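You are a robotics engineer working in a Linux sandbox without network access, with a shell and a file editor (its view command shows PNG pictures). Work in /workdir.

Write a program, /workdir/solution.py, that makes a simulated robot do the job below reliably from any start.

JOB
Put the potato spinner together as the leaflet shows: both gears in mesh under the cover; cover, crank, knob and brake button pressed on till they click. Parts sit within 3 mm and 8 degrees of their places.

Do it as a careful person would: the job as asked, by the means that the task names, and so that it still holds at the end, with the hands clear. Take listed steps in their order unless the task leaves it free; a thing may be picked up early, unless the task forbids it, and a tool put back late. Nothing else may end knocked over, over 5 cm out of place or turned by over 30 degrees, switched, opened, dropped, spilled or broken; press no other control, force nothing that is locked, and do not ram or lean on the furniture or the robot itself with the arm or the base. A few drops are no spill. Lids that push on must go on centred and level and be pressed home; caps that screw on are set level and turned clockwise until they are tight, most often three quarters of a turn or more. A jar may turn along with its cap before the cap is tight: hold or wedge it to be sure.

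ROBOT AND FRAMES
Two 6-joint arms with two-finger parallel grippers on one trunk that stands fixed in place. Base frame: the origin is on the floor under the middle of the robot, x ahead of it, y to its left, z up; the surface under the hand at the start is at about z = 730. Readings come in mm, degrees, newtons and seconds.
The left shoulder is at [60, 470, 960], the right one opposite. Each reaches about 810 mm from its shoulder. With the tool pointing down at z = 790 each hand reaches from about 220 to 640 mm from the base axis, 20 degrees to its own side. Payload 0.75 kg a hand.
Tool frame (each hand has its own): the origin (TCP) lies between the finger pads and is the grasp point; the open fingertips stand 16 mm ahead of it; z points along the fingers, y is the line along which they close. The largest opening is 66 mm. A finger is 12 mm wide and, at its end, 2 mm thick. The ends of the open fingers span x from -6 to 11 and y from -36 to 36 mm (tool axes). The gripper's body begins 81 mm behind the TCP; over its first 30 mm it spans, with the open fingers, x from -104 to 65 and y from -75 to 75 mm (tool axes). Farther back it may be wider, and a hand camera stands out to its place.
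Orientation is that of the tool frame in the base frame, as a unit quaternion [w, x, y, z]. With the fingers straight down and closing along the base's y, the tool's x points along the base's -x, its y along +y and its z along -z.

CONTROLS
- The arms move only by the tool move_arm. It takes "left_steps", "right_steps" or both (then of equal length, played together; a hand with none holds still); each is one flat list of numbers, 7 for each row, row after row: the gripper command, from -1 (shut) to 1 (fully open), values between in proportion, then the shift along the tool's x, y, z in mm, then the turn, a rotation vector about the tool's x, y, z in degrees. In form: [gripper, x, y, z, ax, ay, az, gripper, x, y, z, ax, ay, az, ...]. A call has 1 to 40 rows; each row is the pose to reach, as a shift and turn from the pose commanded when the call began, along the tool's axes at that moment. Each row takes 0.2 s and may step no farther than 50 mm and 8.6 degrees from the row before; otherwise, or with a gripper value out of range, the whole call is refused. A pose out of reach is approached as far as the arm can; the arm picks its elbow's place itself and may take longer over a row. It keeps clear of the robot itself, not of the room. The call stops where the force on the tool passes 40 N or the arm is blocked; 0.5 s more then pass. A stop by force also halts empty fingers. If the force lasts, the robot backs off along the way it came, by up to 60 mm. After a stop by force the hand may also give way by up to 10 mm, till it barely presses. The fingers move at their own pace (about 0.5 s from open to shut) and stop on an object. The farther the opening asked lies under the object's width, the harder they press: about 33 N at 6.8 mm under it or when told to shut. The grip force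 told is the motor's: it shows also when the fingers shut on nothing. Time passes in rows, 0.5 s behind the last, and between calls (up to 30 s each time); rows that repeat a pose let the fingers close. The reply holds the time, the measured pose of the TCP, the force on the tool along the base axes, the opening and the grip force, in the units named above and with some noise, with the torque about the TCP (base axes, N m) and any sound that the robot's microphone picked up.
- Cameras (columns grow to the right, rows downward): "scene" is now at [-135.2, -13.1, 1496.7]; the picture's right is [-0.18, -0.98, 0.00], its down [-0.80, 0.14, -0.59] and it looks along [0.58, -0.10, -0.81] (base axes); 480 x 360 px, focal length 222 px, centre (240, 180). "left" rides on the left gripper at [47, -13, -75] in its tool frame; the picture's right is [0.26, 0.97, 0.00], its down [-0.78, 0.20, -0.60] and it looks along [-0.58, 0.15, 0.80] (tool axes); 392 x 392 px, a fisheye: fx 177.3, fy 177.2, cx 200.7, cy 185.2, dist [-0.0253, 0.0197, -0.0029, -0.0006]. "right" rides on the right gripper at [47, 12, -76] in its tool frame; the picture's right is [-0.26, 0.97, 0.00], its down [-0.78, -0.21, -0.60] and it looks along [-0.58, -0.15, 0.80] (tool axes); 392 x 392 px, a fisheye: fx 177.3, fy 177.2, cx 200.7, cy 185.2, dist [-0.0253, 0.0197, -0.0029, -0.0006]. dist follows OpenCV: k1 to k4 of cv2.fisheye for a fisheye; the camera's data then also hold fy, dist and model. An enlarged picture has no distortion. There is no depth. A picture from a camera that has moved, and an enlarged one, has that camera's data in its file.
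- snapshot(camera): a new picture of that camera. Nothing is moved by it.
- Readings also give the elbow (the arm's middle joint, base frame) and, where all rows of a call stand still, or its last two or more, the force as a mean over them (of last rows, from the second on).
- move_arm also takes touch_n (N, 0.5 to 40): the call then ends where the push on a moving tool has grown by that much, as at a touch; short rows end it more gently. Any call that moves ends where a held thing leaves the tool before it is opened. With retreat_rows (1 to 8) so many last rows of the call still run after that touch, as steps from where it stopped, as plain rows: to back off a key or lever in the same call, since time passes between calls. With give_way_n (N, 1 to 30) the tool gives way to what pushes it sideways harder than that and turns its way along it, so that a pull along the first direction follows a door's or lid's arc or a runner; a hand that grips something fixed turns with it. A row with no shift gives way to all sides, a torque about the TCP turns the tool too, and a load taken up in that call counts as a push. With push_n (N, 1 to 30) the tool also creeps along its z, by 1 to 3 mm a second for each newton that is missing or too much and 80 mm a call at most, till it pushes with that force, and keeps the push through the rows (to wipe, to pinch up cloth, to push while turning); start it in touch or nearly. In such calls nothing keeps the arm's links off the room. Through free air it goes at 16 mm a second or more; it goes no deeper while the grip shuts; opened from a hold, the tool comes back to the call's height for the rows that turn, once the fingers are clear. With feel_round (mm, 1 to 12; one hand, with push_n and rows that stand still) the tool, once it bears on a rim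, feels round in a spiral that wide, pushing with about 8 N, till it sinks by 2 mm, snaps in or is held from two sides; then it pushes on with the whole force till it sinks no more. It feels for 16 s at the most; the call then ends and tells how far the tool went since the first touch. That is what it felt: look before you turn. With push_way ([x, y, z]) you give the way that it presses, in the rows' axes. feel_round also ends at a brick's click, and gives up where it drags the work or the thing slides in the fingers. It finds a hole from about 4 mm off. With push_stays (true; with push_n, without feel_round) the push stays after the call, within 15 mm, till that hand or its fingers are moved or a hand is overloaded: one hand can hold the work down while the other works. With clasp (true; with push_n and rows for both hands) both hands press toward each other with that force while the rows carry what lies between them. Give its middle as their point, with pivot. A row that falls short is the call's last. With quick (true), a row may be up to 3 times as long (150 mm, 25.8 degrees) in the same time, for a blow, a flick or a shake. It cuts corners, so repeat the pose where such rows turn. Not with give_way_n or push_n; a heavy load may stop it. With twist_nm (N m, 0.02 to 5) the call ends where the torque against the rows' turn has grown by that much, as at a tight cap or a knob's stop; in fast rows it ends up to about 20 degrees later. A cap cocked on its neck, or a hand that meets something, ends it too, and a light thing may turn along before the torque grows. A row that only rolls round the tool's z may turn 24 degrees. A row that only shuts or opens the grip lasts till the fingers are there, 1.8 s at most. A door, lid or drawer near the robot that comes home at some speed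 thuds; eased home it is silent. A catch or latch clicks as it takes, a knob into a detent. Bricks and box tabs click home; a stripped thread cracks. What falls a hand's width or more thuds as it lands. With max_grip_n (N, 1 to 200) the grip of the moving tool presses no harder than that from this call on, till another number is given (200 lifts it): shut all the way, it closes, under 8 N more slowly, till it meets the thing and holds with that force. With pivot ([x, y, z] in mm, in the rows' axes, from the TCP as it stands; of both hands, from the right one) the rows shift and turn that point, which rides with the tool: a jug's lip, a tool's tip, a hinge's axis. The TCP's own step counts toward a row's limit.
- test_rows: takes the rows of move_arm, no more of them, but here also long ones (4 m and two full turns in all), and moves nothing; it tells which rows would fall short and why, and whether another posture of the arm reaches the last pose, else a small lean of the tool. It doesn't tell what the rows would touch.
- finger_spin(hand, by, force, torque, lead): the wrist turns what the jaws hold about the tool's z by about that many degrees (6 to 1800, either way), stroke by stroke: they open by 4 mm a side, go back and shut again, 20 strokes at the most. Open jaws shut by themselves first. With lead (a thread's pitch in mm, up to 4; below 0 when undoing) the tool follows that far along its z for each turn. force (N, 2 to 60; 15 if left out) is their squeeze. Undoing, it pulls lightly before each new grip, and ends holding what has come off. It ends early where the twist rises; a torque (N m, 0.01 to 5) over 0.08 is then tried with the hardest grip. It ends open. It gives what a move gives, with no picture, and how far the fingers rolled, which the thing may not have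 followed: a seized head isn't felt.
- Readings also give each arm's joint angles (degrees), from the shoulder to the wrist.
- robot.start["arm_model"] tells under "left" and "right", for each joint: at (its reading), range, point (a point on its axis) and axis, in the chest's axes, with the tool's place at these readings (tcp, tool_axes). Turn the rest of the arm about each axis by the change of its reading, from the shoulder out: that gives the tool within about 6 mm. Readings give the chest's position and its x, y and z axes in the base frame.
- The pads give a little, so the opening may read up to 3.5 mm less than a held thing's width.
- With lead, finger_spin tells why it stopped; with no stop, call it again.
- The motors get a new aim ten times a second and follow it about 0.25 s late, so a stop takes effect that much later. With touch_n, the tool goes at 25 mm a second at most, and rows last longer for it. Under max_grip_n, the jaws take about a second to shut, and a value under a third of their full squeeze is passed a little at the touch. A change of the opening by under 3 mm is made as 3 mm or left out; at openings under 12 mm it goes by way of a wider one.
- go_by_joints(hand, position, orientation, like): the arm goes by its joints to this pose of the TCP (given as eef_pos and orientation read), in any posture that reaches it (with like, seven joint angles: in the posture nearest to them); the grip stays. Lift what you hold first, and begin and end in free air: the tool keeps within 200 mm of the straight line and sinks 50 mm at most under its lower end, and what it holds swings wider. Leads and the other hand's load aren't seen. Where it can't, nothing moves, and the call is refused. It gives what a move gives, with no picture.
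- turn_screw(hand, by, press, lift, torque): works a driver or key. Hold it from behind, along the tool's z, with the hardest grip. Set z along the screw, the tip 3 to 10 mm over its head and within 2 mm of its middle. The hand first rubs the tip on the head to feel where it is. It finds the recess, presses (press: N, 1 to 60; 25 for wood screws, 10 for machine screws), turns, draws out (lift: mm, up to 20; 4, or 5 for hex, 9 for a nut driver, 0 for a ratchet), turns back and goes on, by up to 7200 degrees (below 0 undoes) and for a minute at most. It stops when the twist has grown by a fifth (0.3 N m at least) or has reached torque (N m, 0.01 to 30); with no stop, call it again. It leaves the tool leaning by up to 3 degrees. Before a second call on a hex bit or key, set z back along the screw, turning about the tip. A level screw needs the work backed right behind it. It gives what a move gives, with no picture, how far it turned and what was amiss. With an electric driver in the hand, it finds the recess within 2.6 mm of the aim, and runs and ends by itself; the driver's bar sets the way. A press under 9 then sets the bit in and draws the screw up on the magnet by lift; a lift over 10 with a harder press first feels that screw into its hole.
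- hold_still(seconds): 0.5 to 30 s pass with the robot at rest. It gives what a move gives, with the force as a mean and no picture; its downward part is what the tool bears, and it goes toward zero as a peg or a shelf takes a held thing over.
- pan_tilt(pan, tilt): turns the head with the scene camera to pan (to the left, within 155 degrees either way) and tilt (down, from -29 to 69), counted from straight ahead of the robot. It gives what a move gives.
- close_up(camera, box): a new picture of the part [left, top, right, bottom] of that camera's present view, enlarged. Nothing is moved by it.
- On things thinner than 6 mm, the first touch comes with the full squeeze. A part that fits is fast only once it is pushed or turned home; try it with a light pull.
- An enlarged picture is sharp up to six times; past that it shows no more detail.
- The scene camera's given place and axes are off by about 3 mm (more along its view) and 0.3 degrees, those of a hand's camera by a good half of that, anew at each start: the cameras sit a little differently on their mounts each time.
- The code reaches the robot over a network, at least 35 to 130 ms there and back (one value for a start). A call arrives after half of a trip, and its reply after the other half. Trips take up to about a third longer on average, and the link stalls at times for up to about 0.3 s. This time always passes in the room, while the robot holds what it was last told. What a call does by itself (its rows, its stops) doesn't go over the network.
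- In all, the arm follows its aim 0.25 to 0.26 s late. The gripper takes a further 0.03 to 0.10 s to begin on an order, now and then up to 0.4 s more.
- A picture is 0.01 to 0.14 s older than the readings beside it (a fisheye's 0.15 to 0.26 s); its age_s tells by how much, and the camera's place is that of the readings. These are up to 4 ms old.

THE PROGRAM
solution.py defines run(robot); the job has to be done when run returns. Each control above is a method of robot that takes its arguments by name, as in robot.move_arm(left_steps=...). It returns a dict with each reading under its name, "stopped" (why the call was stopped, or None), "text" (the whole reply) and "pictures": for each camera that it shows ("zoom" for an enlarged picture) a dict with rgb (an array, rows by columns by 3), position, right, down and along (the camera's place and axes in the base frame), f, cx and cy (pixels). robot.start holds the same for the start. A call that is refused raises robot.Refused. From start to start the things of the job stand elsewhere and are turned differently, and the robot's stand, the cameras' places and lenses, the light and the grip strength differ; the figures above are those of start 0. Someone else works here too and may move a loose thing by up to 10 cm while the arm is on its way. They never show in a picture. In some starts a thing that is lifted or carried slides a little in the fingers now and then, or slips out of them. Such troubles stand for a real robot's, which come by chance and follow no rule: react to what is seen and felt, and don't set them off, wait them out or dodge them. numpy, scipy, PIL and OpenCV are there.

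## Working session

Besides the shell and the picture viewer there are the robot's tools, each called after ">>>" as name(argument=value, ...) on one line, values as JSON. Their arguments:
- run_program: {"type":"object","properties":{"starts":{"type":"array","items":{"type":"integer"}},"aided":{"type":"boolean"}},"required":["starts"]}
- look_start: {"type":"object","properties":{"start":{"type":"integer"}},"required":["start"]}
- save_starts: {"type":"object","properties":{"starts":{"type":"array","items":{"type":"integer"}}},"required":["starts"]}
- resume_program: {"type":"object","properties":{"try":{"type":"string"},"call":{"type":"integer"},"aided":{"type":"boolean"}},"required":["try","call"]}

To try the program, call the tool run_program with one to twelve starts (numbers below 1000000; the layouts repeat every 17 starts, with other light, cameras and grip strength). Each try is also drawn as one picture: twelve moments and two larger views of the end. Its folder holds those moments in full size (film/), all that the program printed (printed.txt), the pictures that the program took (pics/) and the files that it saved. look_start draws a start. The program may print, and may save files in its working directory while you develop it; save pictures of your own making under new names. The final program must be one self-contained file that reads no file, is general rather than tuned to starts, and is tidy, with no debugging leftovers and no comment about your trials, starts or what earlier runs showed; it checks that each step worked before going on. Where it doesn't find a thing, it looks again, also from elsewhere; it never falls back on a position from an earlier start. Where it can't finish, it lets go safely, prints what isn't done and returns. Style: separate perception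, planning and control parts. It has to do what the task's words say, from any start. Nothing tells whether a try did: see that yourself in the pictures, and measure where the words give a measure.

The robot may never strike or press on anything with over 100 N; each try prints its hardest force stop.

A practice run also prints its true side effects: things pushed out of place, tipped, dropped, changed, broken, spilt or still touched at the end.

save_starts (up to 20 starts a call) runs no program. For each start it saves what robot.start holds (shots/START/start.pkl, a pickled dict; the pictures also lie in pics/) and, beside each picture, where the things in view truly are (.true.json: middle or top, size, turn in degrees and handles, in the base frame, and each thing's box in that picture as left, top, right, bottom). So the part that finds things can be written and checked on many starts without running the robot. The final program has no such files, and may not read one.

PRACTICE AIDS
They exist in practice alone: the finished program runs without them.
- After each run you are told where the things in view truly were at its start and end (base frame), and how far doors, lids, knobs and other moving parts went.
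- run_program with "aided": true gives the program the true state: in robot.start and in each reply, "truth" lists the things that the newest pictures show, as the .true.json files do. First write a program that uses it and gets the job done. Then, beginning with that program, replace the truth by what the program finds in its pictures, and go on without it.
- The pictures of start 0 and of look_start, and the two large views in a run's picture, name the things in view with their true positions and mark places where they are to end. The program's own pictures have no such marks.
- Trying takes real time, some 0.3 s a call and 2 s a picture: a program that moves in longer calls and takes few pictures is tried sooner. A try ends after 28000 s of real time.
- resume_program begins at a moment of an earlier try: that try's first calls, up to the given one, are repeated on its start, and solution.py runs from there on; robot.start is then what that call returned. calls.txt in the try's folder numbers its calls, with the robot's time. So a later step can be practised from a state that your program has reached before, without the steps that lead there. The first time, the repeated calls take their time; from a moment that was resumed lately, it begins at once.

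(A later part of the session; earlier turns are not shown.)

View /workdir/pics/lid.png

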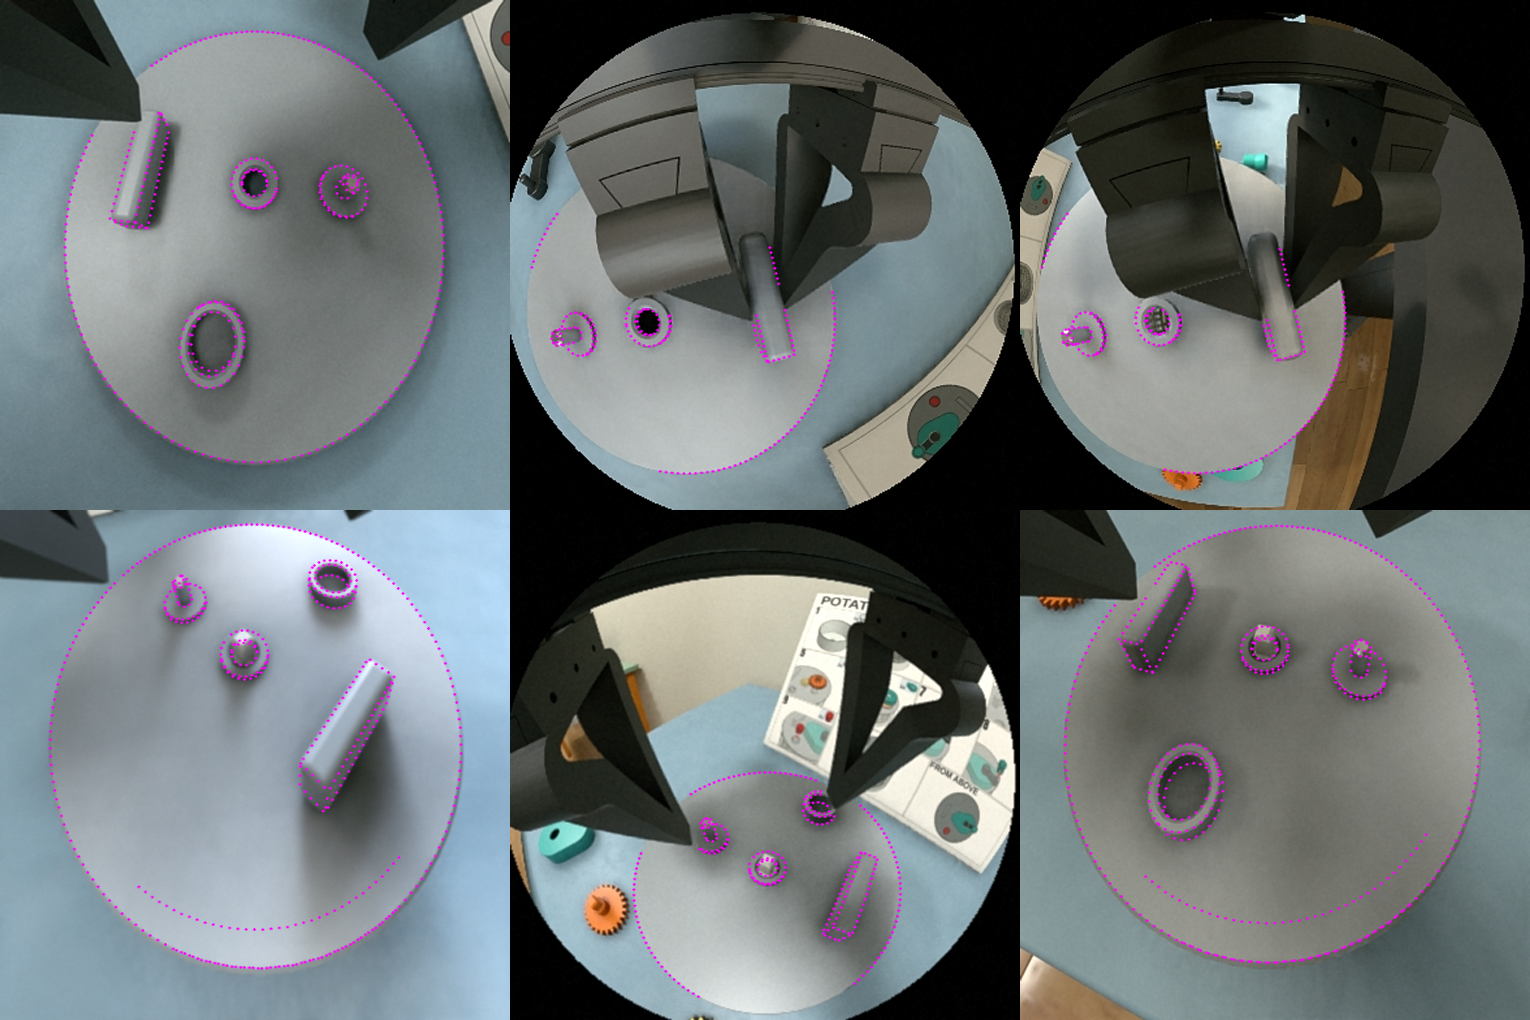

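```bash
cd /workdir; ls; wc -l src/*; cat src/a_geometry.py src/b_shapes.py src/d_parts.py
```

```text
dev
pics
runs
shots
solution.py
src
start0
      0 src/__pycache__
     87 src/a_geometry.py
    115 src/b_shapes.py
    229 src/c_fit.py
    130 src/d_parts.py
     53 src/e_linkage.py
    120 src/f_space.py
    153 src/g_sight.py
    106 src/g_survey.py
    150 src/h_arm.py
      6 src/header.txt
    134 src/i_plan.py
    218 src/j_hand.py
    304 src/k_job.py
   1805 total
import cv2
import numpy as np
from scipy.spatial.transform import Rotation

# ============================================================================
# Geometry. Poses are 4 x 4 matrices; lengths are in mm and angles in degrees.
# ============================================================================

UP = np.array([0.0, 0.0, 1.0])


def rotation(vector):
    return cv2.Rodrigues(np.radians(np.asarray(vector, float)))[0]


def rotation_vector(matrix):
    return np.degrees(Rotation.from_matrix(matrix[:3, :3]).as_rotvec())


def pose(position=(0, 0, 0), axes=None):
    result = np.eye(4)
    result[:3, 3] = position
    if axes is not None:
        result[:3, :3] = axes
    return result


def turn(x=0.0, y=0.0, z=0.0):
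    return pose(axes=rotation([x, y, z]))


def shift(x=0.0, y=0.0, z=0.0):
    return pose([x, y, z])


def inverse(frame):
    return pose(-frame[:3, :3].T @ frame[:3, 3], frame[:3, :3].T)


def apply(frame, points):
    return np.asarray(points, float) @ frame[:3, :3].T + frame[:3, 3]


def unit(vectors):
    vectors = np.asarray(vectors, float)
    return vectors / (np.linalg.norm(vectors, axis=-1, keepdims=True) + 1e-12)


def length(vector):
    return float(np.linalg.norm(vector))


def wrap(angle, period=360.0):
    return (angle + period / 2) % period - period / 2


def heading(vector):
    return float(np.degrees(np.arctan2(vector[1], vector[0])))


def angle_between(a, b):
    return float(np.degrees(np.arccos(np.clip(unit(a) @ unit(b), -1, 1))))


def nudged(frame, step):
    """The frame shifted and turned about its own origin, along its parent's axes."""
    return pose(frame[:3, 3] + step[:3], rotation(step[3:]) @ frame[:3, :3])


def difference(goal, frame):
    """The step by which `nudged` takes the frame to the goal."""
    return np.r_[goal[:3, 3] - frame[:3, 3], rotation_vector(goal[:3, :3] @ frame[:3, :3].T)]


def tipped(source, goal):
    """The least rotation that takes one direction to another."""
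    return rotation(unit(np.cross(source, goal)) * angle_between(source, goal))


def twist(frame, other):
    """The turn about the vertical that takes one pose nearest to another."""
    relative = other[:3, :3] @ frame[:3, :3].T
    return float(np.degrees(np.arctan2(relative[1, 0] - relative[0, 1], relative[0, 0] + relative[1, 1])))


def levelled(frame):
    return pose(frame[:3, 3], tipped(frame[:3, 2], UP) @ frame[:3, :3])
from a_geometry import *
# ============================================================================
# Perception: shapes
# ============================================================================


class Shape:
    """A solid made of lofts (stacks of rings), which knows its visible contours."""

    def __init__(self, *lofts):
        self.lofts = lofts
        columns = zip(*(self._facets(np.asarray(rings, float)) for rings in lofts))
        self.start, self.end, self.face_a, self.face_b, self.triangles = map(np.concatenate, columns)
        self.crease = np.sum(self.face_a * self.face_b, axis=1) < np.cos(np.radians(22))
        self.points = np.concatenate([np.reshape(rings, (-1, 3)) for rings in lofts])
        self.middle = (self.points.min(axis=0) + self.points.max(axis=0)) / 2
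        self.radius = np.linalg.norm(self.points - self.middle, axis=1).max()

    @staticmethod
    def _facets(rings):
        ahead = np.roll(rings, -1, axis=1)
        normals = unit(np.cross(ahead[1:] - rings[:-1], rings[1:] - ahead[:-1]))
        none = np.zeros_like(normals[:1])
        start, end, face_a, face_b = (np.concatenate(pair).reshape(-1, 3) for pair in (
            (rings, rings[:-1]), (ahead, rings[1:]),
            (none, normals, normals), (normals, none, np.roll(normals, 1, axis=1))))
        real = np.linalg.norm(end - start, axis=1) > 1e-6
        triangles = np.concatenate([np.stack([rings[:-1], ahead[:-1], ahead[1:]], axis=2),
                                    np.stack([rings[:-1], ahead[1:], rings[1:]], axis=2)]).reshape(-1, 3, 3)
        area = np.linalg.norm(np.cross(triangles[:, 1] - triangles[:, 0], triangles[:, 2] - triangles[:, 0]), axis=1)
        return start[real], end[real], face_a[real], face_b[real], triangles[area > 1e-6]

    def contour(self, eye, spacing):
        """Points about `spacing` radians apart, as seen from the eye, on creases and outlines; and their tangents."""
        front_a = np.sum(self.face_a * (eye - self.start), axis=1) > 0
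        front_b = np.sum(self.face_b * (eye - self.start), axis=1) > 0
        edges = np.flatnonzero((front_a != front_b) | (self.crease & (front_a | front_b)))
        start, end = self.start[edges], self.end[edges]
        spans = np.linalg.norm(unit(end - eye) - unit(start - eye), axis=1)
        ends = np.cumsum(spans)
        marks = np.arange(spacing / 2, ends[-1], spacing)
        index = np.searchsorted(ends, marks)
        share = 1 - (ends[index] - marks) / spans[index]
        self.last = edges[index], share  # dev
        return start[index] + (end - start)[index] * share[:, None], unit(end - start)[index]

    def hides(self, eye, points, slack=0.4):
        """Which points lie behind the solid as seen from the eye, all in the solid's own frame."""
        rays, hidden = unit(points - eye), np.zeros(len(points), bool)
        near = np.flatnonzero(np.linalg.norm(np.cross(rays, self.middle - eye), axis=1) < self.radius)
        if not len(near):
            return hidden
        rays, corners = rays[near], self.triangles - eye
        normals = np.cross(corners[:, 1] - corners[:, 0], corners[:, 2] - corners[:, 0])
        depth = np.sum(normals * corners[:, 0], axis=1)
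        corners, normals, depth = corners[depth < 0], normals[depth < 0], depth[depth < 0]
        inside = np.ones((len(near), len(corners)), bool)
        for k in range(3):
            inside &= rays @ unit(np.cross(corners[:, k], corners[:, k - 2])).T < 1e-9
        ray, facet = np.nonzero(inside)
        reach = depth[facet] / np.minimum(np.sum(rays[ray] * normals[facet], axis=1), -1e-12)
        hidden[near[ray][reach < np.linalg.norm(points[near] - eye, axis=1)[ray] - slack]] = True
        return hidden

    def skin(self, spacing):
        """Points about so far apart all over the surface."""
        a, b, c = np.moveaxis(self.triangles, 1, 0)
        areas = np.cumsum(np.linalg.norm(np.cross(b - a, c - a), axis=1) / 2)
        index = np.searchsorted(areas, np.arange(0, areas[-1], spacing ** 2 / 4))
        u, v = np.random.default_rng(0).random((2, len(index), 1))
        u, v = np.where(u + v > 1, 1 - u, u), np.where(u + v > 1, 1 - v, v)
        points = np.r_[self.points, a[index] + u * (b - a)[index] + v * (c - a)[index]]
        return points[np.unique(np.round(points / spacing), axis=0, return_index=True)[1]]


def circle(radius, sides=32):
    angles = np.arange(sides) * 2 * np.pi / sides
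    return radius * np.c_[np.cos(angles), np.sin(angles)]


def square(half_width, sides=32):
    ring = circle(1.0, sides)
    return half_width * ring / np.abs(ring).max(axis=1, keepdims=True)


def oblong(half_x, half_y):
    return np.array([[1, 1], [-1, 1], [-1, -1], [1, -1]]) * [half_x, half_y]


def loft(*levels, at=(0, 0)):
    """Rings from (outline, height) pairs, which run from the bottom outward, up and inward."""
    return np.array([np.c_[outline + at, np.full(len(outline), z)] for outline, z in levels])


def lathe(*profile, at=(0, 0), sides=32):
    return loft(*[(circle(radius, sides), z) for radius, z in profile], at=at)


def prism(outline, bottom, top, at=(0, 0)):
    return loft((outline * 0, bottom), (outline, bottom), (outline, top), (outline * 0, top), at=at)


def gear_outline(teeth, flank, phase=0.0):
    """`flank` lists the radius and the half width of a tooth from its root to its tip."""
    radius, half_width = np.array(flank, float).T
    half = np.arcsin(half_width / radius)
    angles = (np.r_[-half, half[::-1]] + np.arange(teeth)[:, None] * 2 * np.pi / teeth).ravel() + np.radians(phase)
    return np.tile(np.r_[radius, radius[::-1]], teeth)[:, None] * np.c_[np.cos(angles), np.sin(angles)]


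def pear_outline(large, small, span, sides=20):
    """Round a large circle at the origin and a small one `span` along -x."""
    tangent = np.pi / 2 + np.arcsin((large - small) / span)
    a, b = np.linspace(-tangent, tangent, sides), np.linspace(tangent, 2 * np.pi - tangent, sides * 3 // 5)
    return np.r_[large * np.c_[np.cos(a), np.sin(a)], small * np.c_[np.cos(b), np.sin(b)] - [span, 0]]
from b_shapes import *
# ============================================================================
# The kit: its parts, how they can be held and where each one belongs
# ============================================================================

TABLE = 730.0
PLATFORM_EDGE, PLATFORM_TOP = 182.0, 835.0
PLATFORM_BLOCK = Shape(prism(oblong(300, 600), TABLE, PLATFORM_TOP)), shift(PLATFORM_EDGE - 300)
WIDEST = 66.0
DOWN = turn(y=180)
FINGERTIP = np.array([1.5, 0.0, 16.0])
TILTS = np.arange(-40, 41, 10.0)


def finger_shape(gap, margin=0.0):
    """Both fingers in the tool's frame."""
    def ring(half_width, thickness, x, setback, z, side):
        return oblong(half_width + margin, thickness / 2 + margin) + [x, side * (gap / 2 + setback + thickness / 2)], z
    tip = FINGERTIP[2] + margin
    return Shape(*[loft(ring(24, 22, 0, 4, -75, side), ring(28, 22, 0, 4, -48, side), ring(6, 1.5, FINGERTIP[0], 0, tip, side),
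                        ring(-margin, -2 * margin, FINGERTIP[0], 0, tip, side)) for side in (1, -1)])


class Grip:
    """The fingers close across `width` mm round the z axis of `frame`, with their lowest corner at its origin.
    A makeshift grip serves only to move the part about on the table."""

    def __init__(self, frame, width, azimuths, tilts=TILTS, cost=0.0, makeshift=False):
        self.width, self.opening, self.cost, self.makeshift = width, min(WIDEST, width + 14), cost + makeshift, makeshift
        self.holds = np.array([frame @ self._hold(azimuth, tilt) for azimuth in azimuths for tilt in tilts])

    @staticmethod
    def _hold(azimuth, tilt):
        rise = 5 * abs(np.cos(np.radians(tilt))) + 6 * abs(np.sin(np.radians(tilt)))
        return shift(z=rise) @ turn(z=azimuth) @ turn(y=-tilt) @ DOWN @ shift(*(5 * UP - FINGERTIP))


class Part:
    """`period` is the turn after which it fits again (0: any turn). `rest` is its pose when it lies on the table.
    Teeth and spokes look the same after each `pitch` degrees, so that only the `key`, a square, tells how it is turned."""

    def __init__(self, name, shape, period, grips, colour=None, rest=np.eye(4), hull=None, key=None, pitch=None):
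        self.name, self.shape, self.period, self.grips, self.colour, self.rest = name, shape, period, grips, colour, rest
        self.hull, self.key, self.pitch = hull or shape, key, pitch
        self.skin = self.hull.skin(max(4.0, self.hull.radius / 10))
        self.twins = np.array([turn(z=angle) for angle in np.arange(0, 360, period or 15)])
        self.ways = [(grip, hold) for grip in grips for hold in grip.holds]
        self.middle = apply(rest, self.hull.middle) * [1, 1, 0]
        self.radius = np.linalg.norm((apply(rest, self.hull.points) - self.middle)[:, :2], axis=1).max()
        self.lies = rest[2, 2] < 0.5
        self.stands = [turn(z=angle) @ shift(*-self.middle) @ rest for angle in np.arange(0, 360 if self.lies else period or 1, 15)]
        self.stands += [np.eye(4)] * int(self.lies)

    def twin(self, frame, like):
        """Of the poses in which the part fits as it does in `frame`, the one turned most like another."""
        relative = frame[:3, :3].T @ like[:3, :3]
        angle = np.degrees(np.arctan2(relative[1, 0] - relative[0, 1], relative[0, 0] + relative[1, 1]))
        return frame @ turn(z=angle - wrap(angle, self.period) if self.period else angle)


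def square_post(half_width, bottom, top, chamfer):
    side = oblong(1, 1)
    return loft((side * half_width, bottom), (side * half_width, top - 2), (side * (half_width - chamfer), top), (side * 0, top))


def pin(radius, bottom, top, at):
    return lathe((radius, bottom), (radius, top - 1.2), (radius - 1.1, top), (0, top), at=at, sides=24)


GEAR_SPAN, CRANK_SPAN, SOCKET = 45.7, 46.0, (-11.9, -61.7)
BOWL_RIM = (92.0, 94.0)

SPINDLE = Shape(lathe((11.5, 2.3), (11.5, 77.6), (6.1, 77.6), (6.1, 89.5), (0, 89.5)), square_post(4.1, 89.5, 104, 1.25))
BASKET_WALL = lathe((68.4, 0), (70.4, 0), (80, 70), (76.5, 70), (68.4, 0), sides=48)
BASKET_FLOOR = [*(lathe((r + 2.5, 2.3), (r - 2.5, 2.3)) for r in 23.2 + 9.9 * np.arange(5)),
                *(apply(turn(z=angle), loft((oblong(66, 2.1), 2.3), (oblong(0, 0), 2.3))) for angle in range(0, 180, 30))]
BOWL_FLOOR = [lathe((76.2, 2.5), (64.4, 2.5), sides=64), lathe((15.2, 5), (15.2, 11), (4, 11), (4, 18), (1.3, 21.2), (0, 21.2))]
COVER_OUTLINE = pear_outline(38.5, 23.7, 45.6)
LARGE_TEETH = gear_outline(24, [(27.1, 1.9), (30, 1.65), (32, 0.63)], 7.5)
SMALL_TEETH = gear_outline(12, [(12.05, 1.81), (15, 1.59), (17, 0.6)])

BOWL = Part("bowl", Shape(*BOWL_FLOOR, lathe(BOWL_RIM, (90, 94), sides=64)), 0, [Grip(shift(0, 88.6, 72) @ turn(x=-6), 3, (0, 180))],
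            hull=Shape(*BOWL_FLOOR, lathe((80, 0), (82, 0), BOWL_RIM, (90, 94), (80, 0), sides=48)))
BASKET = Part("basket", Shape(BASKET_WALL, *SPINDLE.lofts, *BASKET_FLOOR), 90, [Grip(shift(z=56), 23, range(0, 90, 15))],
              hull=Shape(BASKET_WALL, *SPINDLE.lofts, lathe((0, 0), (69, 0), (69, 2.3), (0, 2.3))),
              key=Shape(SPINDLE.lofts[1]), pitch=30)
LID = Part("lid", Shape(
    lathe((6.5, -2.1), (95, -2.1), (95, 0), (11.5, 0), (11.5, 3), (6.5, 3), (6.5, -2.1), sides=64),
    lathe((86, -13), (88, -13), (88, -2.1), sides=64),
    lathe((11.7, 0), (11.7, 3.4), (0, 3.4), at=(GEAR_SPAN, 0)), pin(3.9, 3.4, 22, (GEAR_SPAN, 0)),
    lathe((12.7, 0), (12.7, 9.55), (9.4, 9.55), (9.4, 0.1), (0, 0.1), at=SOCKET), prism(oblong(4.9, 24.4), 0, 25, at=(-55.6, 0))),
    360, [Grip(shift(-55.6, 0, 4), 10, (90, 270)), Grip(shift(-55.6, 0, 5), 49, (0, 180), cost=2.5),
          Grip(shift(*SOCKET, 1), 25.5, range(0, 360, 30), cost=5)], rest=shift(z=13))
SMALL_GEAR = Part("small gear", Shape(
    prism(SMALL_TEETH, 0, 9.7), loft((circle(9.93), 9.7), (circle(9.93), 16), (square(4.29), 16), (square(4.29), 9.7))),
    90, [Grip(shift(z=1), 33, (15, 45, 75))], colour="yellow", key=Shape(loft((oblong(4.29, 4.29), 16), (oblong(4.29, 4.29), 2))), pitch=30)
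LARGE_GEAR = Part("large gear", Shape(prism(LARGE_TEETH, 0, 9.8), lathe((9.9, 9.8), (9.9, 21), (0, 21)), square_post(6, 21, 34, 1.4)),
                  90, [Grip(shift(z=11.5), 20, range(0, 90, 15))], colour="orange", key=Shape(square_post(6, 21, 34, 1.4)), pitch=15)
COVER = Part("cover", Shape(loft((COVER_OUTLINE, 0), (COVER_OUTLINE, 24), (unit(COVER_OUTLINE) * 10.8, 24), (unit(COVER_OUTLINE) * 10.8, 22))),
             360, [Grip(shift(-43, 0, 5), 53.5, (0, 180)), Grip(shift(24.6, 0, 17), 28, (90, 270), makeshift=True)], colour="teal")
CRANK = Part("crank", Shape(
    lathe((0, 0), (13, 0), (13, 15), (0, 15)), prism(oblong(CRANK_SPAN / 2, 7.6), 0, 11.19, at=(CRANK_SPAN / 2, 0)),
    lathe((0, 0), (8.9, 0), (8.9, 11.2), (0, 11.2), at=(CRANK_SPAN, 0)), pin(3.8, 11.2, 28, (CRANK_SPAN, 0))),
    360, [Grip(shift(z=3), 26, (-15, 0, 15, 165, 180, 195)),
          Grip(shift(CRANK_SPAN, 0, 16), 8, range(0, 360, 30), makeshift=True)], colour="black")
KNOB = Part("knob", Shape(lathe((4.5, 12), (4.5, 1.05), (5.6, 0), (10.96, 0), (10.96, 17.5), (13.5, 24), (13.5, 30), (9.86, 34), (0, 34))),
            0, [Grip(shift(z=19.5), 27, (0,), np.arange(-100, 101, 10.0)),
                Grip(shift(z=17) @ turn(y=84) @ shift(z=-6), 34, (90, 270), makeshift=True)],
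            colour="teal", rest=shift(z=12.7) @ turn(y=-84) @ shift(z=-17))
BUTTON = Part("brake button", Shape(lathe((0, 0), (9, 0), (9, 11), (12, 11), (12, 22), (9, 24), (0, 24))),
              0, [Grip(shift(z=11), 24, (0,))], colour="red")
PARTS = [BOWL, BASKET, LID, SMALL_GEAR, LARGE_GEAR, COVER, CRANK, KNOB, BUTTON]


class Step:
    """A part goes onto its base at `seat`, and engages `entry` mm above that. It clicks when it is pressed at `spot`;
    `slant` leans that press along the base's -x, so that a long lever pries nothing off."""

    def __init__(self, part, base, seat, entry, spot=None, slant=0.0):
        self.part, self.base, self.seat, self.entry, self.spot, self.slant = part, base, seat, entry, spot, slant


LEAFLET = [Step(BASKET, BOWL, shift(z=11), 10),
           Step(LID, BASKET, shift(z=88), 21),
           Step(SMALL_GEAR, BASKET, shift(z=91), 13),
           Step(LARGE_GEAR, LID, shift(GEAR_SPAN, 0, 3.2), 18.8),
           Step(COVER, LID, shift(GEAR_SPAN, 0, 0), 15.5, spot=(-25, 0, 24)),
           Step(CRANK, LARGE_GEAR, shift(z=22), 12, spot=(0, 0, 15)),
           Step(KNOB, CRANK, shift(CRANK_SPAN, 0, 11.2), 16.8, spot=(0, 0, 34), slant=0.4),
           Step(BUTTON, LID, shift(*SOCKET, 0), 9.55, spot=(0, 0, 24))]wc: src/__pycache__: Is a directory
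```

```bash
cd /workdir; cat src/c_fit.py src/g_sight.py src/g_survey.py
```

```text
from b_shapes import *
import copy
# ============================================================================
# Perception: pictures, and fitting shapes to their edges
# ============================================================================


def tones_of(rgb):
    return cv2.GaussianBlur(np.sqrt(rgb.astype(np.float32) + 6) * 20, (0, 0), 0.7)


class View:
    """A picture with its camera's lens and pose."""

    def __init__(self, picture, frame=None):
        self.rgb = np.ascontiguousarray(picture["rgb"], np.uint8)
        self.focal = np.array([picture["f"], picture.get("fy", picture["f"])], float)
        self.centre = np.array([picture["cx"], picture["cy"]], float)
        self.distortion = picture.get("dist") if picture.get("model") == "fisheye" else None
        self.size = np.array(self.rgb.shape[1::-1])
        self.frame = camera_frame(picture) if frame is None else frame
        self.tones, self.maps, self.blockers = tones_of(self.rgb), None, []

    @property
    def eye(self):
        return self.frame[:3, 3]

    def scale_at(self, point):
        """Pixels for each mm."""
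        return self.focal[0] / length(point - self.eye)

    def shrunk(self, factor):
        small = copy.copy(self)
        small.size = np.round(self.size * factor).astype(int)
        small.focal, small.centre = self.focal * small.size / self.size, self.centre * small.size / self.size
        small.rgb = cv2.resize(self.rgb, tuple(small.size), interpolation=cv2.INTER_AREA)
        small.tones, small.maps = tones_of(small.rgb), None
        return small

    def _bend(self, angle):
        k = self.distortion
        return angle * (1 + angle ** 2 * (k[0] + angle ** 2 * (k[1] + angle ** 2 * (k[2] + angle ** 2 * k[3]))))

    def project(self, points):
        local = (np.asarray(points, float) - self.eye) @ self.frame[:3, :3]
        if self.distortion is None:
            flat = local[..., :2] / np.maximum(local[..., 2:], 1e-3)
        else:
            radius = np.linalg.norm(local[..., :2], axis=-1, keepdims=True) + 1e-9
            flat = local[..., :2] / radius * self._bend(np.minimum(np.arctan2(radius, local[..., 2:]), 1.5))
        return flat * self.focal + self.centre - PIXEL_CENTRE

    def rays(self, pixels):
        flat = (np.asarray(pixels, float) + PIXEL_CENTRE - self.centre) / self.focal
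        if self.distortion is None:
            depth = np.ones_like(flat[..., :1])
        else:
            radius = np.linalg.norm(flat, axis=-1, keepdims=True) + 1e-9
            angle = radius.copy()
            for _ in range(6):
                angle += radius - self._bend(np.minimum(angle, 1.5))
            flat, depth = flat / radius * np.sin(angle), np.cos(angle)
        return unit(np.concatenate([flat, depth], axis=-1)) @ self.frame[:3, :3].T

    def on_level(self, pixels, height):
        rays = self.rays(pixels)
        return self.eye + rays * (height - self.eye[2]) / np.minimum(rays[..., 2:], -1e-3)

    def shows(self, pixels, margin=3):
        inside = np.all((pixels > margin) & (pixels < self.size - 1 - margin), axis=-1)
        if self.distortion is not None:
            inside &= np.linalg.norm(pixels - self.centre, axis=-1) < self.focal[0] - margin
        return inside

    def hidden(self, points, things=()):
        """Which points lie behind the view's own blockers or behind these things, pairs of a shape and its pose."""
        hidden = np.zeros(len(points), bool)
        for shape, frame in [*things, *self.blockers]:
            into = inverse(frame)
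            hidden |= shape.hides(apply(into, self.eye), apply(into, points))
        return hidden

    def box_for(self, corners):
        """The box of pixels that spans two corners of the undistorted picture, whose focal length is 1."""
        box = corners.copy()
        for _ in range(30):
            grid = np.stack(np.meshgrid(*np.linspace(*box, 9).T), axis=-1).reshape(-1, 2)
            rays = self.rays(grid * self.focal + self.centre - PIXEL_CENTRE) @ self.frame[:3, :3]
            flat = rays[:, :2] / np.maximum(rays[:, 2:], 0.3)
            box += (corners - [flat.min(axis=0), flat.max(axis=0)]) / (1 + np.sum(np.abs(corners).max(axis=0) ** 2))
        return np.clip(box * self.focal + self.centre, 0, self.size)

    def sample(self, image, pixels):
        pixels = np.asarray(pixels, np.float32)
        return cv2.remap(image, pixels[..., 0], pixels[..., 1], cv2.INTER_LINEAR, borderMode=cv2.BORDER_REPLICATE)


PIXEL_CENTRE = 0.5


def camera_frame(picture):
    axes = np.column_stack([picture["right"], picture["down"], picture["along"]])
    return pose(picture["position"], Rotation.from_matrix(axes).as_matrix())


class Contour:
    """The visible contour of a shape at a pose, as points with their normals in a view."""

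    def __init__(self, view, shape, frame, others=(), spacing=3.0, most=700):
        eye = apply(inverse(frame), view.eye)
        points, tangents = shape.contour(eye, spacing / view.focal[0])
        keep = np.flatnonzero(view.shows(view.project(apply(frame, points))))
        keep = keep[::1 + len(keep) // (2 * most)]
        keep = keep[~shape.hides(eye, points[keep])]
        in_sight = ~view.hidden(apply(frame, points[keep]), others)
        keep, self.share = keep[in_sight], in_sight.sum() / max(1, len(keep))
        self.keep = keep  # dev
        self.view, self.points = view, points[keep]
        self.pixels = view.project(apply(frame, self.points))
        self.along = unit(view.project(apply(frame, self.points + 0.05 * tangents[keep])) - self.pixels)
        self.normals = np.c_[self.along[:, 1], -self.along[:, 0]]

    def find_edges(self, reach, kept=4):
        """Looks along each normal for the strongest steps in colour."""
        offsets = np.arange(-reach - 1, reach + 1.01, 0.5)
        line = self.pixels[:, None] + offsets[None, :, None] * self.normals[:, None]
        profile = sum(self.view.sample(self.view.tones, line + side * self.along[:, None]) for side in (-1.2, 0, 1.2)) / 3
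        slope = np.linalg.norm(profile[:, 2:] - profile[:, :-2], axis=2)
        before, middle, after = slope[:, :-2], slope[:, 1:-1], slope[:, 2:]
        peaks = np.where((middle >= before) & (middle > after), middle, 0)
        best = np.argsort(-peaks, axis=1)[:, :kept]
        before, middle, after, peaks = (np.take_along_axis(a, best, 1) for a in (before, middle, after, peaks))
        self.offsets = offsets[2:-2][best] + 0.25 * (before - after) / np.minimum(before - 2 * middle + after, -1e-6)
        self.strength = peaks ** 3 / (peaks ** 3 + FAINT_EDGE ** 3) * np.sqrt(peaks / (peaks.max(1, keepdims=True) + 1e-6))

    def moved(self, frame):
        """How far the points lie along their normals when the shape is at another pose."""
        return np.sum((self.view.project(apply(frame, self.points)) - self.pixels) * self.normals, axis=1)

    def match(self, frame, sigma):
        """For each point, its distance from the edges near it and how surely they are its own."""
        misses = self.offsets - self.moved(frame)[:, None]
        odds = self.strength * np.exp(-0.5 * (misses / sigma) ** 2)
        total = odds.sum(axis=1)
        return (odds * misses).sum(axis=1) / (total + 1e-9), total / (total + 0.15)

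    def gradient(self, frame):
        base = self.moved(frame)
        return np.column_stack([(self.moved(nudged(frame, step)) - base) * 100 for step in np.eye(6) / 100])


FAINT_EDGE = 4.0


def leeway(across, along, tilt, spin, axis=UP):
    """The information matrix of a pose that is known to so many mm and degrees about an axis."""
    on_axis = np.outer(axis, axis)
    matrix = np.zeros((6, 6))
    matrix[:3, :3] = (np.eye(3) - on_axis) / across ** 2 + on_axis / along ** 2
    matrix[3:, 3:] = (np.eye(3) - on_axis) / tilt ** 2 + on_axis / spin ** 2
    return matrix


class Fit:
    """The pose of a shape that best explains the edges in some views, starting from a guess."""

    def __init__(self, views, shape, guess, prior, others=(), reach=8.0, expected=None):
        self.frame, self.score, self.count, self.share, self.information = guess, 0.0, 0, 0.0, prior
        expected = guess if expected is None else expected
        stages = [reach / 2 ** k for k in range(4) if reach / 2 ** k > 3] + [3.0, 2.5]
        for stage in stages:
            contours = [Contour(view, shape, self.frame, others) for view in views]
            contours = [contour for contour in contours if len(contour.points) >= 8]
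            if not contours:
                self.score, self.count = 0.0, 0
                return
            for contour in contours:
                contour.find_edges(np.ceil(stage))
            gradient = np.concatenate([contour.gradient(self.frame) for contour in contours])
            for sigma in np.geomspace(stage / 2, stage / 4, 5):
                miss, trust = map(np.concatenate, zip(*(contour.match(self.frame, sigma) for contour in contours)))
                weight = trust / (sigma ** 2 * max(1.0, len(trust) / 40))
                self.information = prior + gradient.T @ (gradient * weight[:, None])
                step = np.linalg.solve(self.information,
                                       gradient.T @ (weight * miss) + prior @ difference(expected, self.frame))
                self.frame = nudged(self.frame, step)
        self.score, self.count, self.share = float(trust.mean()), len(trust), contours[0].share


def edge_maps(view, directions=8):
    """For each direction of the normal, how surely each pixel lies on or next to such an edge."""
    if view.maps is None:
        dx, dy = (cv2.Sobel(view.tones, cv2.CV_32F, *order, scale=1 / 8) for order in ((1, 0), (0, 1)))
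        view.maps = []
        for angle in np.arange(directions) * np.pi / directions:
            across = np.linalg.norm(dx * np.cos(angle) + dy * np.sin(angle), axis=2)
            along = np.linalg.norm(dy * np.cos(angle) - dx * np.sin(angle), axis=2)
            slope = np.maximum(across - 1.5 * along, 0)
            sure = slope ** 2 / (slope ** 2 + FAINT_EDGE ** 2)
            view.maps.append(cv2.GaussianBlur(sure, (0, 0), 1.2) - 0.7 * cv2.GaussianBlur(sure, (0, 0), 6))
        view.maps = np.array(view.maps, np.float32)
    return view.maps


def edge_kinds(contour, maps):
    return np.round(np.arctan2(contour.normals[:, 1], contour.normals[:, 0]) / np.pi * len(maps)).astype(int) % len(maps)


def rate(view, shape, frame, guesses, others=()):
    """How well the contour that the shape has at one pose lies on edges at each of many poses near it."""
    contour, maps = Contour(view, shape, frame, others, 2.5, most=80), edge_maps(view)
    pixels = view.project(contour.points @ np.swapaxes(guesses[:, :3, :3], 1, 2) + guesses[:, None, :3, 3])
    columns, rows = np.moveaxis(np.clip(np.round(pixels).astype(int), 0, view.size - 1), -1, 0)
    return maps[edge_kinds(contour, maps), rows, columns].sum(axis=1) / max(1, len(contour.points))


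def slide(view, shape, frame, radius, others=(), spacing=4.0):
    """Slides the shape's contour over the picture. Returns the best score and the pixel shift that gives it."""
    contour = Contour(view, shape, frame, others, spacing, most=200)
    if len(contour.points) < 8:
        return 0.0, np.zeros(2)
    maps, radius = edge_maps(view), int(radius)
    padded = np.pad(maps, ((0, 0), (radius, radius), (radius, radius)))
    kinds = edge_kinds(contour, maps)
    total = np.zeros((2 * radius + 1, 2 * radius + 1), np.float32)
    for kind, (column, row) in zip(kinds, np.round(contour.pixels).astype(int)):
        total += padded[kind, row:row + 2 * radius + 1, column:column + 2 * radius + 1]
    row, column = np.unravel_index(total.argmax(), total.shape)
    return float(total.max() / len(kinds)), np.array([column - radius, row - radius], float)
from c_fit import *
from d_parts import *
from scipy.optimize import least_squares
import hooks as dev  # dev
# ============================================================================
# Perception: cameras, and finding the parts in their pictures
# ============================================================================


def slid(view, shape, frame, pixels, level):
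    """The pose moved by so many pixels, on its level or else at its distance."""
    middle = apply(frame, shape.middle)
    target = view.project(middle) + pixels
    moved = view.on_level(target, middle[2]) if level else view.eye + view.rays(target) * length(middle - view.eye)
    return shift(*(moved - middle)) @ frame


def search(view, shape, guesses, radius, prior, others=(), level=True, tries=4):
    """The best fit of a shape within `radius` mm of some guessed poses."""
    scale = view.scale_at(apply(guesses[0], shape.middle))
    factor = min(1.0, (26 + shape.radius / 3) / (shape.radius * scale))
    coarse = view.shrunk(factor)
    ranked = sorted(((*slide(coarse, shape, guess, radius * scale * factor + 1, others, 2.5), guess) for guess in guesses),
                    key=lambda entry: -entry[0])
    fits = []
    for _, pixels, guess in ranked[:tries]:
        guess = slid(coarse, shape, guess, pixels, level)
        rough = Fit([coarse], shape, guess, prior, others, reach=4).frame
        fits.append(Fit([view], shape, rough, prior, others, reach=max(4.0, 1.5 / factor), expected=guess))
    return max(fits, key=lambda fit: fit.score)


def search_in_grip(view, shape, tool, frame, prior, others):
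    """The best fit of a shape that may have slid and turned between the fingers."""
    scale = view.scale_at(apply(frame, shape.middle))
    factor = min(1.0, (26 + shape.radius / 3) / (shape.radius * scale))
    coarse, tip = view.shrunk(factor), tool @ shift(*FINGERTIP)
    slides = np.linspace(-14, 14, 2 * int(6 * scale * factor) + 5)
    guesses = np.array([tip @ shift(x, 0, z) @ turn(y=angle) @ inverse(tip) @ frame
                        for angle in range(-24, 25, 4) for x in slides for z in slides])
    merits, fits = rate(coarse, shape, frame, guesses, others), []
    for _ in range(4):
        guess = guesses[merits.argmax()]
        merits[np.linalg.norm(guesses[:, :3, 3] - guess[:3, 3], axis=1) + 30 * np.abs(guesses - guess)[:, :3, :3].max(axis=(1, 2)) < 5] = -1
        rough = Fit([coarse], shape, guess, prior, others, reach=4).frame
        fits.append(Fit([view], shape, rough, prior, others, reach=max(4.0, 1.5 / factor)))
    return max(fits, key=lambda fit: fit.score)


def keyed(view, part, frame, others):
    """Of the poses in which the part's teeth or spokes lie as they do in `frame`, the one that its key bears out."""
    if part.key is None:
        return frame
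    frames = [frame @ turn(z=wrap(angle, part.period)) for angle in range(0, part.period, part.pitch)]
    scores = []
    for other in frames:
        contour = Contour(view, part.key, other, [*others, (part.shape, other)], spacing=1.5)
        if len(contour.points) < 12:
            return frame
        contour.find_edges(3)
        scores.append(contour.match(other, max(0.7, 0.2 * view.scale_at(frame[:3, 3])))[1].mean())
    dev.note('      key', np.round(scores, 2))  # dev
    scores[0] += 0.03
    return frames[int(np.argmax(scores))]


class Camera:
    doubt = 0.6

    def __init__(self, robot, name):
        self.robot, self.name = robot, name
        self.lens = View(robot.start["pictures"][name])

    def view(self, picture):
        view = View(picture)
        view.blockers = [PLATFORM_BLOCK]
        return view

    def aimed(self):
        return self.lens

    def snapshot(self):
        self.lens = self.view(self.robot.snapshot(camera=self.name)["pictures"][self.name])
        return self.lens

    def close_up(self, points, margin):
        """A picture of these points and of `margin` mm round them, as much enlarged as they allow."""
        lens = self.aimed()
        local = apply(inverse(lens.frame), points)
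        depth = np.maximum(local[:, 2:], 1.0)
        low, high = ((local[:, :2] - margin) / depth).min(axis=0), ((local[:, :2] + margin) / depth).max(axis=0)
        share = max(np.max((high - low) * lens.focal / lens.size), 1 / 6)
        box = lens.box_for((low + high) / 2 + np.outer([-0.5, 0.5], lens.size / lens.focal * share))
        if share > 0.8 or np.any(box[1] - box[0] < 12):
            return self.snapshot()
        return self.view(self.robot.close_up(camera=self.name, box=box.ravel().tolist())["pictures"]["zoom"])


class HandCamera(Camera):
    """Also learns, from things that it sees standing on the table, how far its arm's joints and its own mount are off."""

    SPREAD = np.array([1.5, 1.0, 1.0, 2.5, 2.0, 2.0, 1.5, 1.5, 1.5, 0.2, 0.2, 0.2])
    UNEXPLAINED = np.diag(np.square([0.8, 0.8, 0.8, 0.25, 0.25, 0.25]))

    def __init__(self, robot, arm):
        super().__init__(robot, arm.side)
        self.arm, self.given = arm, inverse(arm.reading) @ self.lens.frame
        self.errors, self.anchors, self.sightings = np.zeros(12), [], []

    def mounted(self, errors):
        return nudged(self.given, errors[6:])

    @property
    def frame(self):
        return self.arm.tool @ self.mounted(self.errors)

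    @property
    def doubt(self):
        """About how many degrees the camera may still be off."""
        return 0.6 + 3.0 / (1 + len(self.sightings)) ** 2

    def view(self, picture):
        view = View(picture, self.frame @ inverse(self.arm.reading @ self.given) @ camera_frame(picture))
        view.blockers = [(finger_shape(self.arm.gap, 2.0), self.arm.tool)]
        return view

    def aimed(self):
        self.lens.frame = self.frame
        return self.lens

    def learn(self, fit, anchor, spread):
        """Takes in the fit of a thing that stands within `spread` mm of the pose `anchor`. Returns the world's correction."""
        known = [index for index, (other, _) in enumerate(self.anchors) if other is anchor]
        if not known:
            self.anchors.append((anchor, spread))
        before = self.frame
        weight = np.linalg.cholesky(np.linalg.inv(np.linalg.inv(fit.information) + self.UNEXPLAINED)).T
        self.sightings.append((known[0] if known else len(self.anchors) - 1, self.arm.joints, inverse(before) @ fit.frame, weight))
        start = np.r_[self.errors, np.zeros(3 * len(self.anchors))]
        self.errors = least_squares(self._misfit, start, x_scale=1.0, max_nfev=12).x[:12]
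        self.arm.offsets = self.errors[:6]
        return self.frame @ inverse(before)

    def _misfit(self, unknowns):
        errors, moves = unknowns[:12], unknowns[12:].reshape(-1, 3)
        index, joints, seen, weights = map(np.array, zip(*self.sightings))
        found = self.arm.linkage.tool(joints + errors[:6]) @ self.mounted(errors) @ seen
        anchors, spreads = map(np.array, zip(*self.anchors))
        expected = Rotation.from_rotvec(np.radians(moves[index, 2:] * UP)).as_matrix() @ anchors[index, :3, :3]
        turned = np.degrees(Rotation.from_matrix(found[:, :3, :3] @ np.swapaxes(expected, 1, 2)).as_rotvec())
        miss = np.einsum("nij,nj->ni", weights, np.c_[found[:, :3, 3] - anchors[index, :3, 3] - moves[index] * [1, 1, 0], turned])
        miss /= (1 + np.sum(miss ** 2, axis=1, keepdims=True) / 60) ** 0.25
        return np.r_[miss.ravel(), errors / self.SPREAD, (moves[:, :2] / spreads[:, None]).ravel(), moves[:, 2] / 90]
from g_sight import *
# ============================================================================
# Perception: finding parts whose places are not known
# ============================================================================

CELL = 3.0
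GROUND = np.dstack(np.mgrid[195:740:CELL, -540:540:CELL])
SEARCH_ORDER = [LID, BASKET, BOWL, COVER, LARGE_GEAR, SMALL_GEAR, KNOB, BUTTON, CRANK]
HUES = {"red": (0, 12, 0.25), "orange": (25, 11, 0.5), "yellow": (52, 18, 0.18), "teal": (170, 16, 0.38)}


def colour_masks(view, colour):
    """Which pixels have a part's colour, and which ones show bare table: it is light, and never warm in colour."""
    rgb = cv2.GaussianBlur(view.rgb, (0, 0), 0.7)
    hue, saturation, value = np.moveaxis(cv2.cvtColor(rgb.astype(np.float32) / 255, cv2.COLOR_RGB2HSV), -1, 0)
    span = 2 * int(0.05 * view.focal[0]) + 1
    light = cv2.GaussianBlur(cv2.morphologyEx(value, cv2.MORPH_CLOSE, np.ones((span, span))), (0, 0), 2)
    marked = dark = value < 0.75 * light
    if colour != "black":
        centre, spread, least = HUES[colour]
        marked = (np.abs(wrap(hue - centre)) < spread) & (saturation > least) & (value > 0.08)
    bare = (rgb[..., 1:].mean(axis=2) >= rgb[..., 0]) & (value > 0.5 * np.median(light)) & ~dark & ~marked
    return np.dstack([marked, bare]).astype(np.float32)


def disc_sum(image, radius):
    size = 2 * int(round(radius / CELL)) + 1
    return cv2.filter2D(image, -1, cv2.getStructuringElement(cv2.MORPH_ELLIPSE, (size, size)).astype(np.float32))


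def colour_merits(view, part, others, level):
    """For each cell of the ground, how much of the part's colour it has in it, less the clutter round it."""
    points = np.dstack([GROUND, np.full(GROUND.shape[:2], level + 12)])
    pixels = view.project(points)
    seen = view.shows(pixels) & ~view.hidden(points.reshape(-1, 3), others).reshape(GROUND.shape[:2])
    marked, bare = np.moveaxis(view.sample(colour_masks(view, part.colour), pixels), -1, 0)
    layers = np.dstack([marked * seen, (1 - bare) * seen, np.ones_like(marked)])
    inner = disc_sum(layers, 0.55 * part.radius)
    ring = disc_sum(layers, part.radius + 22) - disc_sum(layers, part.radius + 10)
    return inner[..., 0] / inner[..., 2] * (1 - 2 * ring[..., 1] / ring[..., 2])


def bare_table(view, kit):
    """The points of the ground that have the colour of the table among the points of the kit."""
    points = np.dstack([GROUND, np.full(GROUND.shape[:2], TABLE)])
    pixels = view.project(points)
    rgb = view.sample(cv2.GaussianBlur(view.rgb, (0, 0), 0.8), pixels).astype(float) + 1
    tint, light = (rgb[..., 2] - rgb[..., 0]) / (rgb[..., 2] + rgb[..., 0]), rgb.mean(axis=2)
    among = np.all((GROUND > kit[:, :2].min(axis=0)) & (GROUND < kit[:, :2].max(axis=0)), axis=2)
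    like = (np.abs(tint - np.median(tint[among])) < 0.045) & (light > 0.65 * np.median(light[among]))
    return GROUND[like & view.shows(pixels) & (GROUND[..., 0] < kit[:, 0].max())]


def outline_merits(view, part, level):
    """For each cell of the ground, how well the part's contour would lie on edges if it stood there."""
    merits = np.zeros(GROUND.shape[:2])
    for strip in np.array_split(np.arange(GROUND.shape[1]), 6):
        guesses = np.tile(shift(z=level) @ part.rest, (len(GROUND), len(strip), 1, 1))
        guesses[..., :2, 3] += GROUND[:, strip]
        typical = guesses[len(GROUND) // 2, len(strip) // 2]
        merits[:, strip] = 2 * rate(view, part.shape, typical, guesses.reshape(-1, 4, 4)).reshape(len(GROUND), -1)
    return merits


def prospects(view, part, others, level=TABLE):
    """The few points on a level at which the view is most likely to show the part."""
    merits = colour_merits(view, part, others, level) if part.colour else outline_merits(view, part, level)
    for shape, frame in others:
        merits[np.linalg.norm(GROUND - apply(frame, shape.middle)[:2], axis=2) < shape.radius * (part.colour is None)] = 0
    points = []
    while len(points) < 4 and merits.max() > 0.15:
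        point = GROUND[np.unravel_index(merits.argmax(), merits.shape)]
        merits[np.linalg.norm(GROUND - point, axis=2) < part.radius + 10] = 0
        points.append(np.r_[point, level])
    return points


def recognise(camera, part, point, others):
    """The best fit of the part near a point, in a close-up; its score is lowered where it is hidden or of the wrong colour."""
    guesses = [shift(*point) @ turn(z=angle) @ stand for stand in part.stands for angle in (0, 7.5)]
    view = camera.close_up(apply(guesses[0], part.shape.points), 35)
    prior = leeway(8, 2 + camera.doubt, camera.doubt, 8 if part.period or part.lies else 0.1)
    fit = search(view, part.shape, guesses, 12 + part.radius / 4, prior, others, tries=6)
    fit.frame = keyed(view, part, fit.frame, others)
    fit.score *= min(1.0, 0.4 + 0.75 * fit.share)
    if part.colour:
        masks = colour_masks(view, part.colour)
        ring = apply(fit.frame, part.shape.middle) + np.c_[circle(part.radius + 12), np.zeros(32)]
        for layer, points in enumerate((apply(fit.frame, part.skin), ring)):
            pixels = view.project(points[~view.hidden(points, others)])
            share = view.sample(masks, pixels[None])[0, :, layer].mean() if len(pixels) else 0.0
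            fit.score *= min(1.0, 0.4 + share)
    dev.recognised(camera, part, view, fit, others)  # dev
    return fit


def find(camera, part, points, others):
    """The pose of the part if it stands at one of these points, or None. The clear bowl has fainter edges than the rest."""
    frame, score = None, 0.5 if part.name == BOWL.name else 0.63
    for point in points:
        fit = recognise(camera, part, point, others)
        if fit.score > score:
            frame, score = fit.frame, fit.score
        if fit.score > 0.72:
            break
    return frame
```

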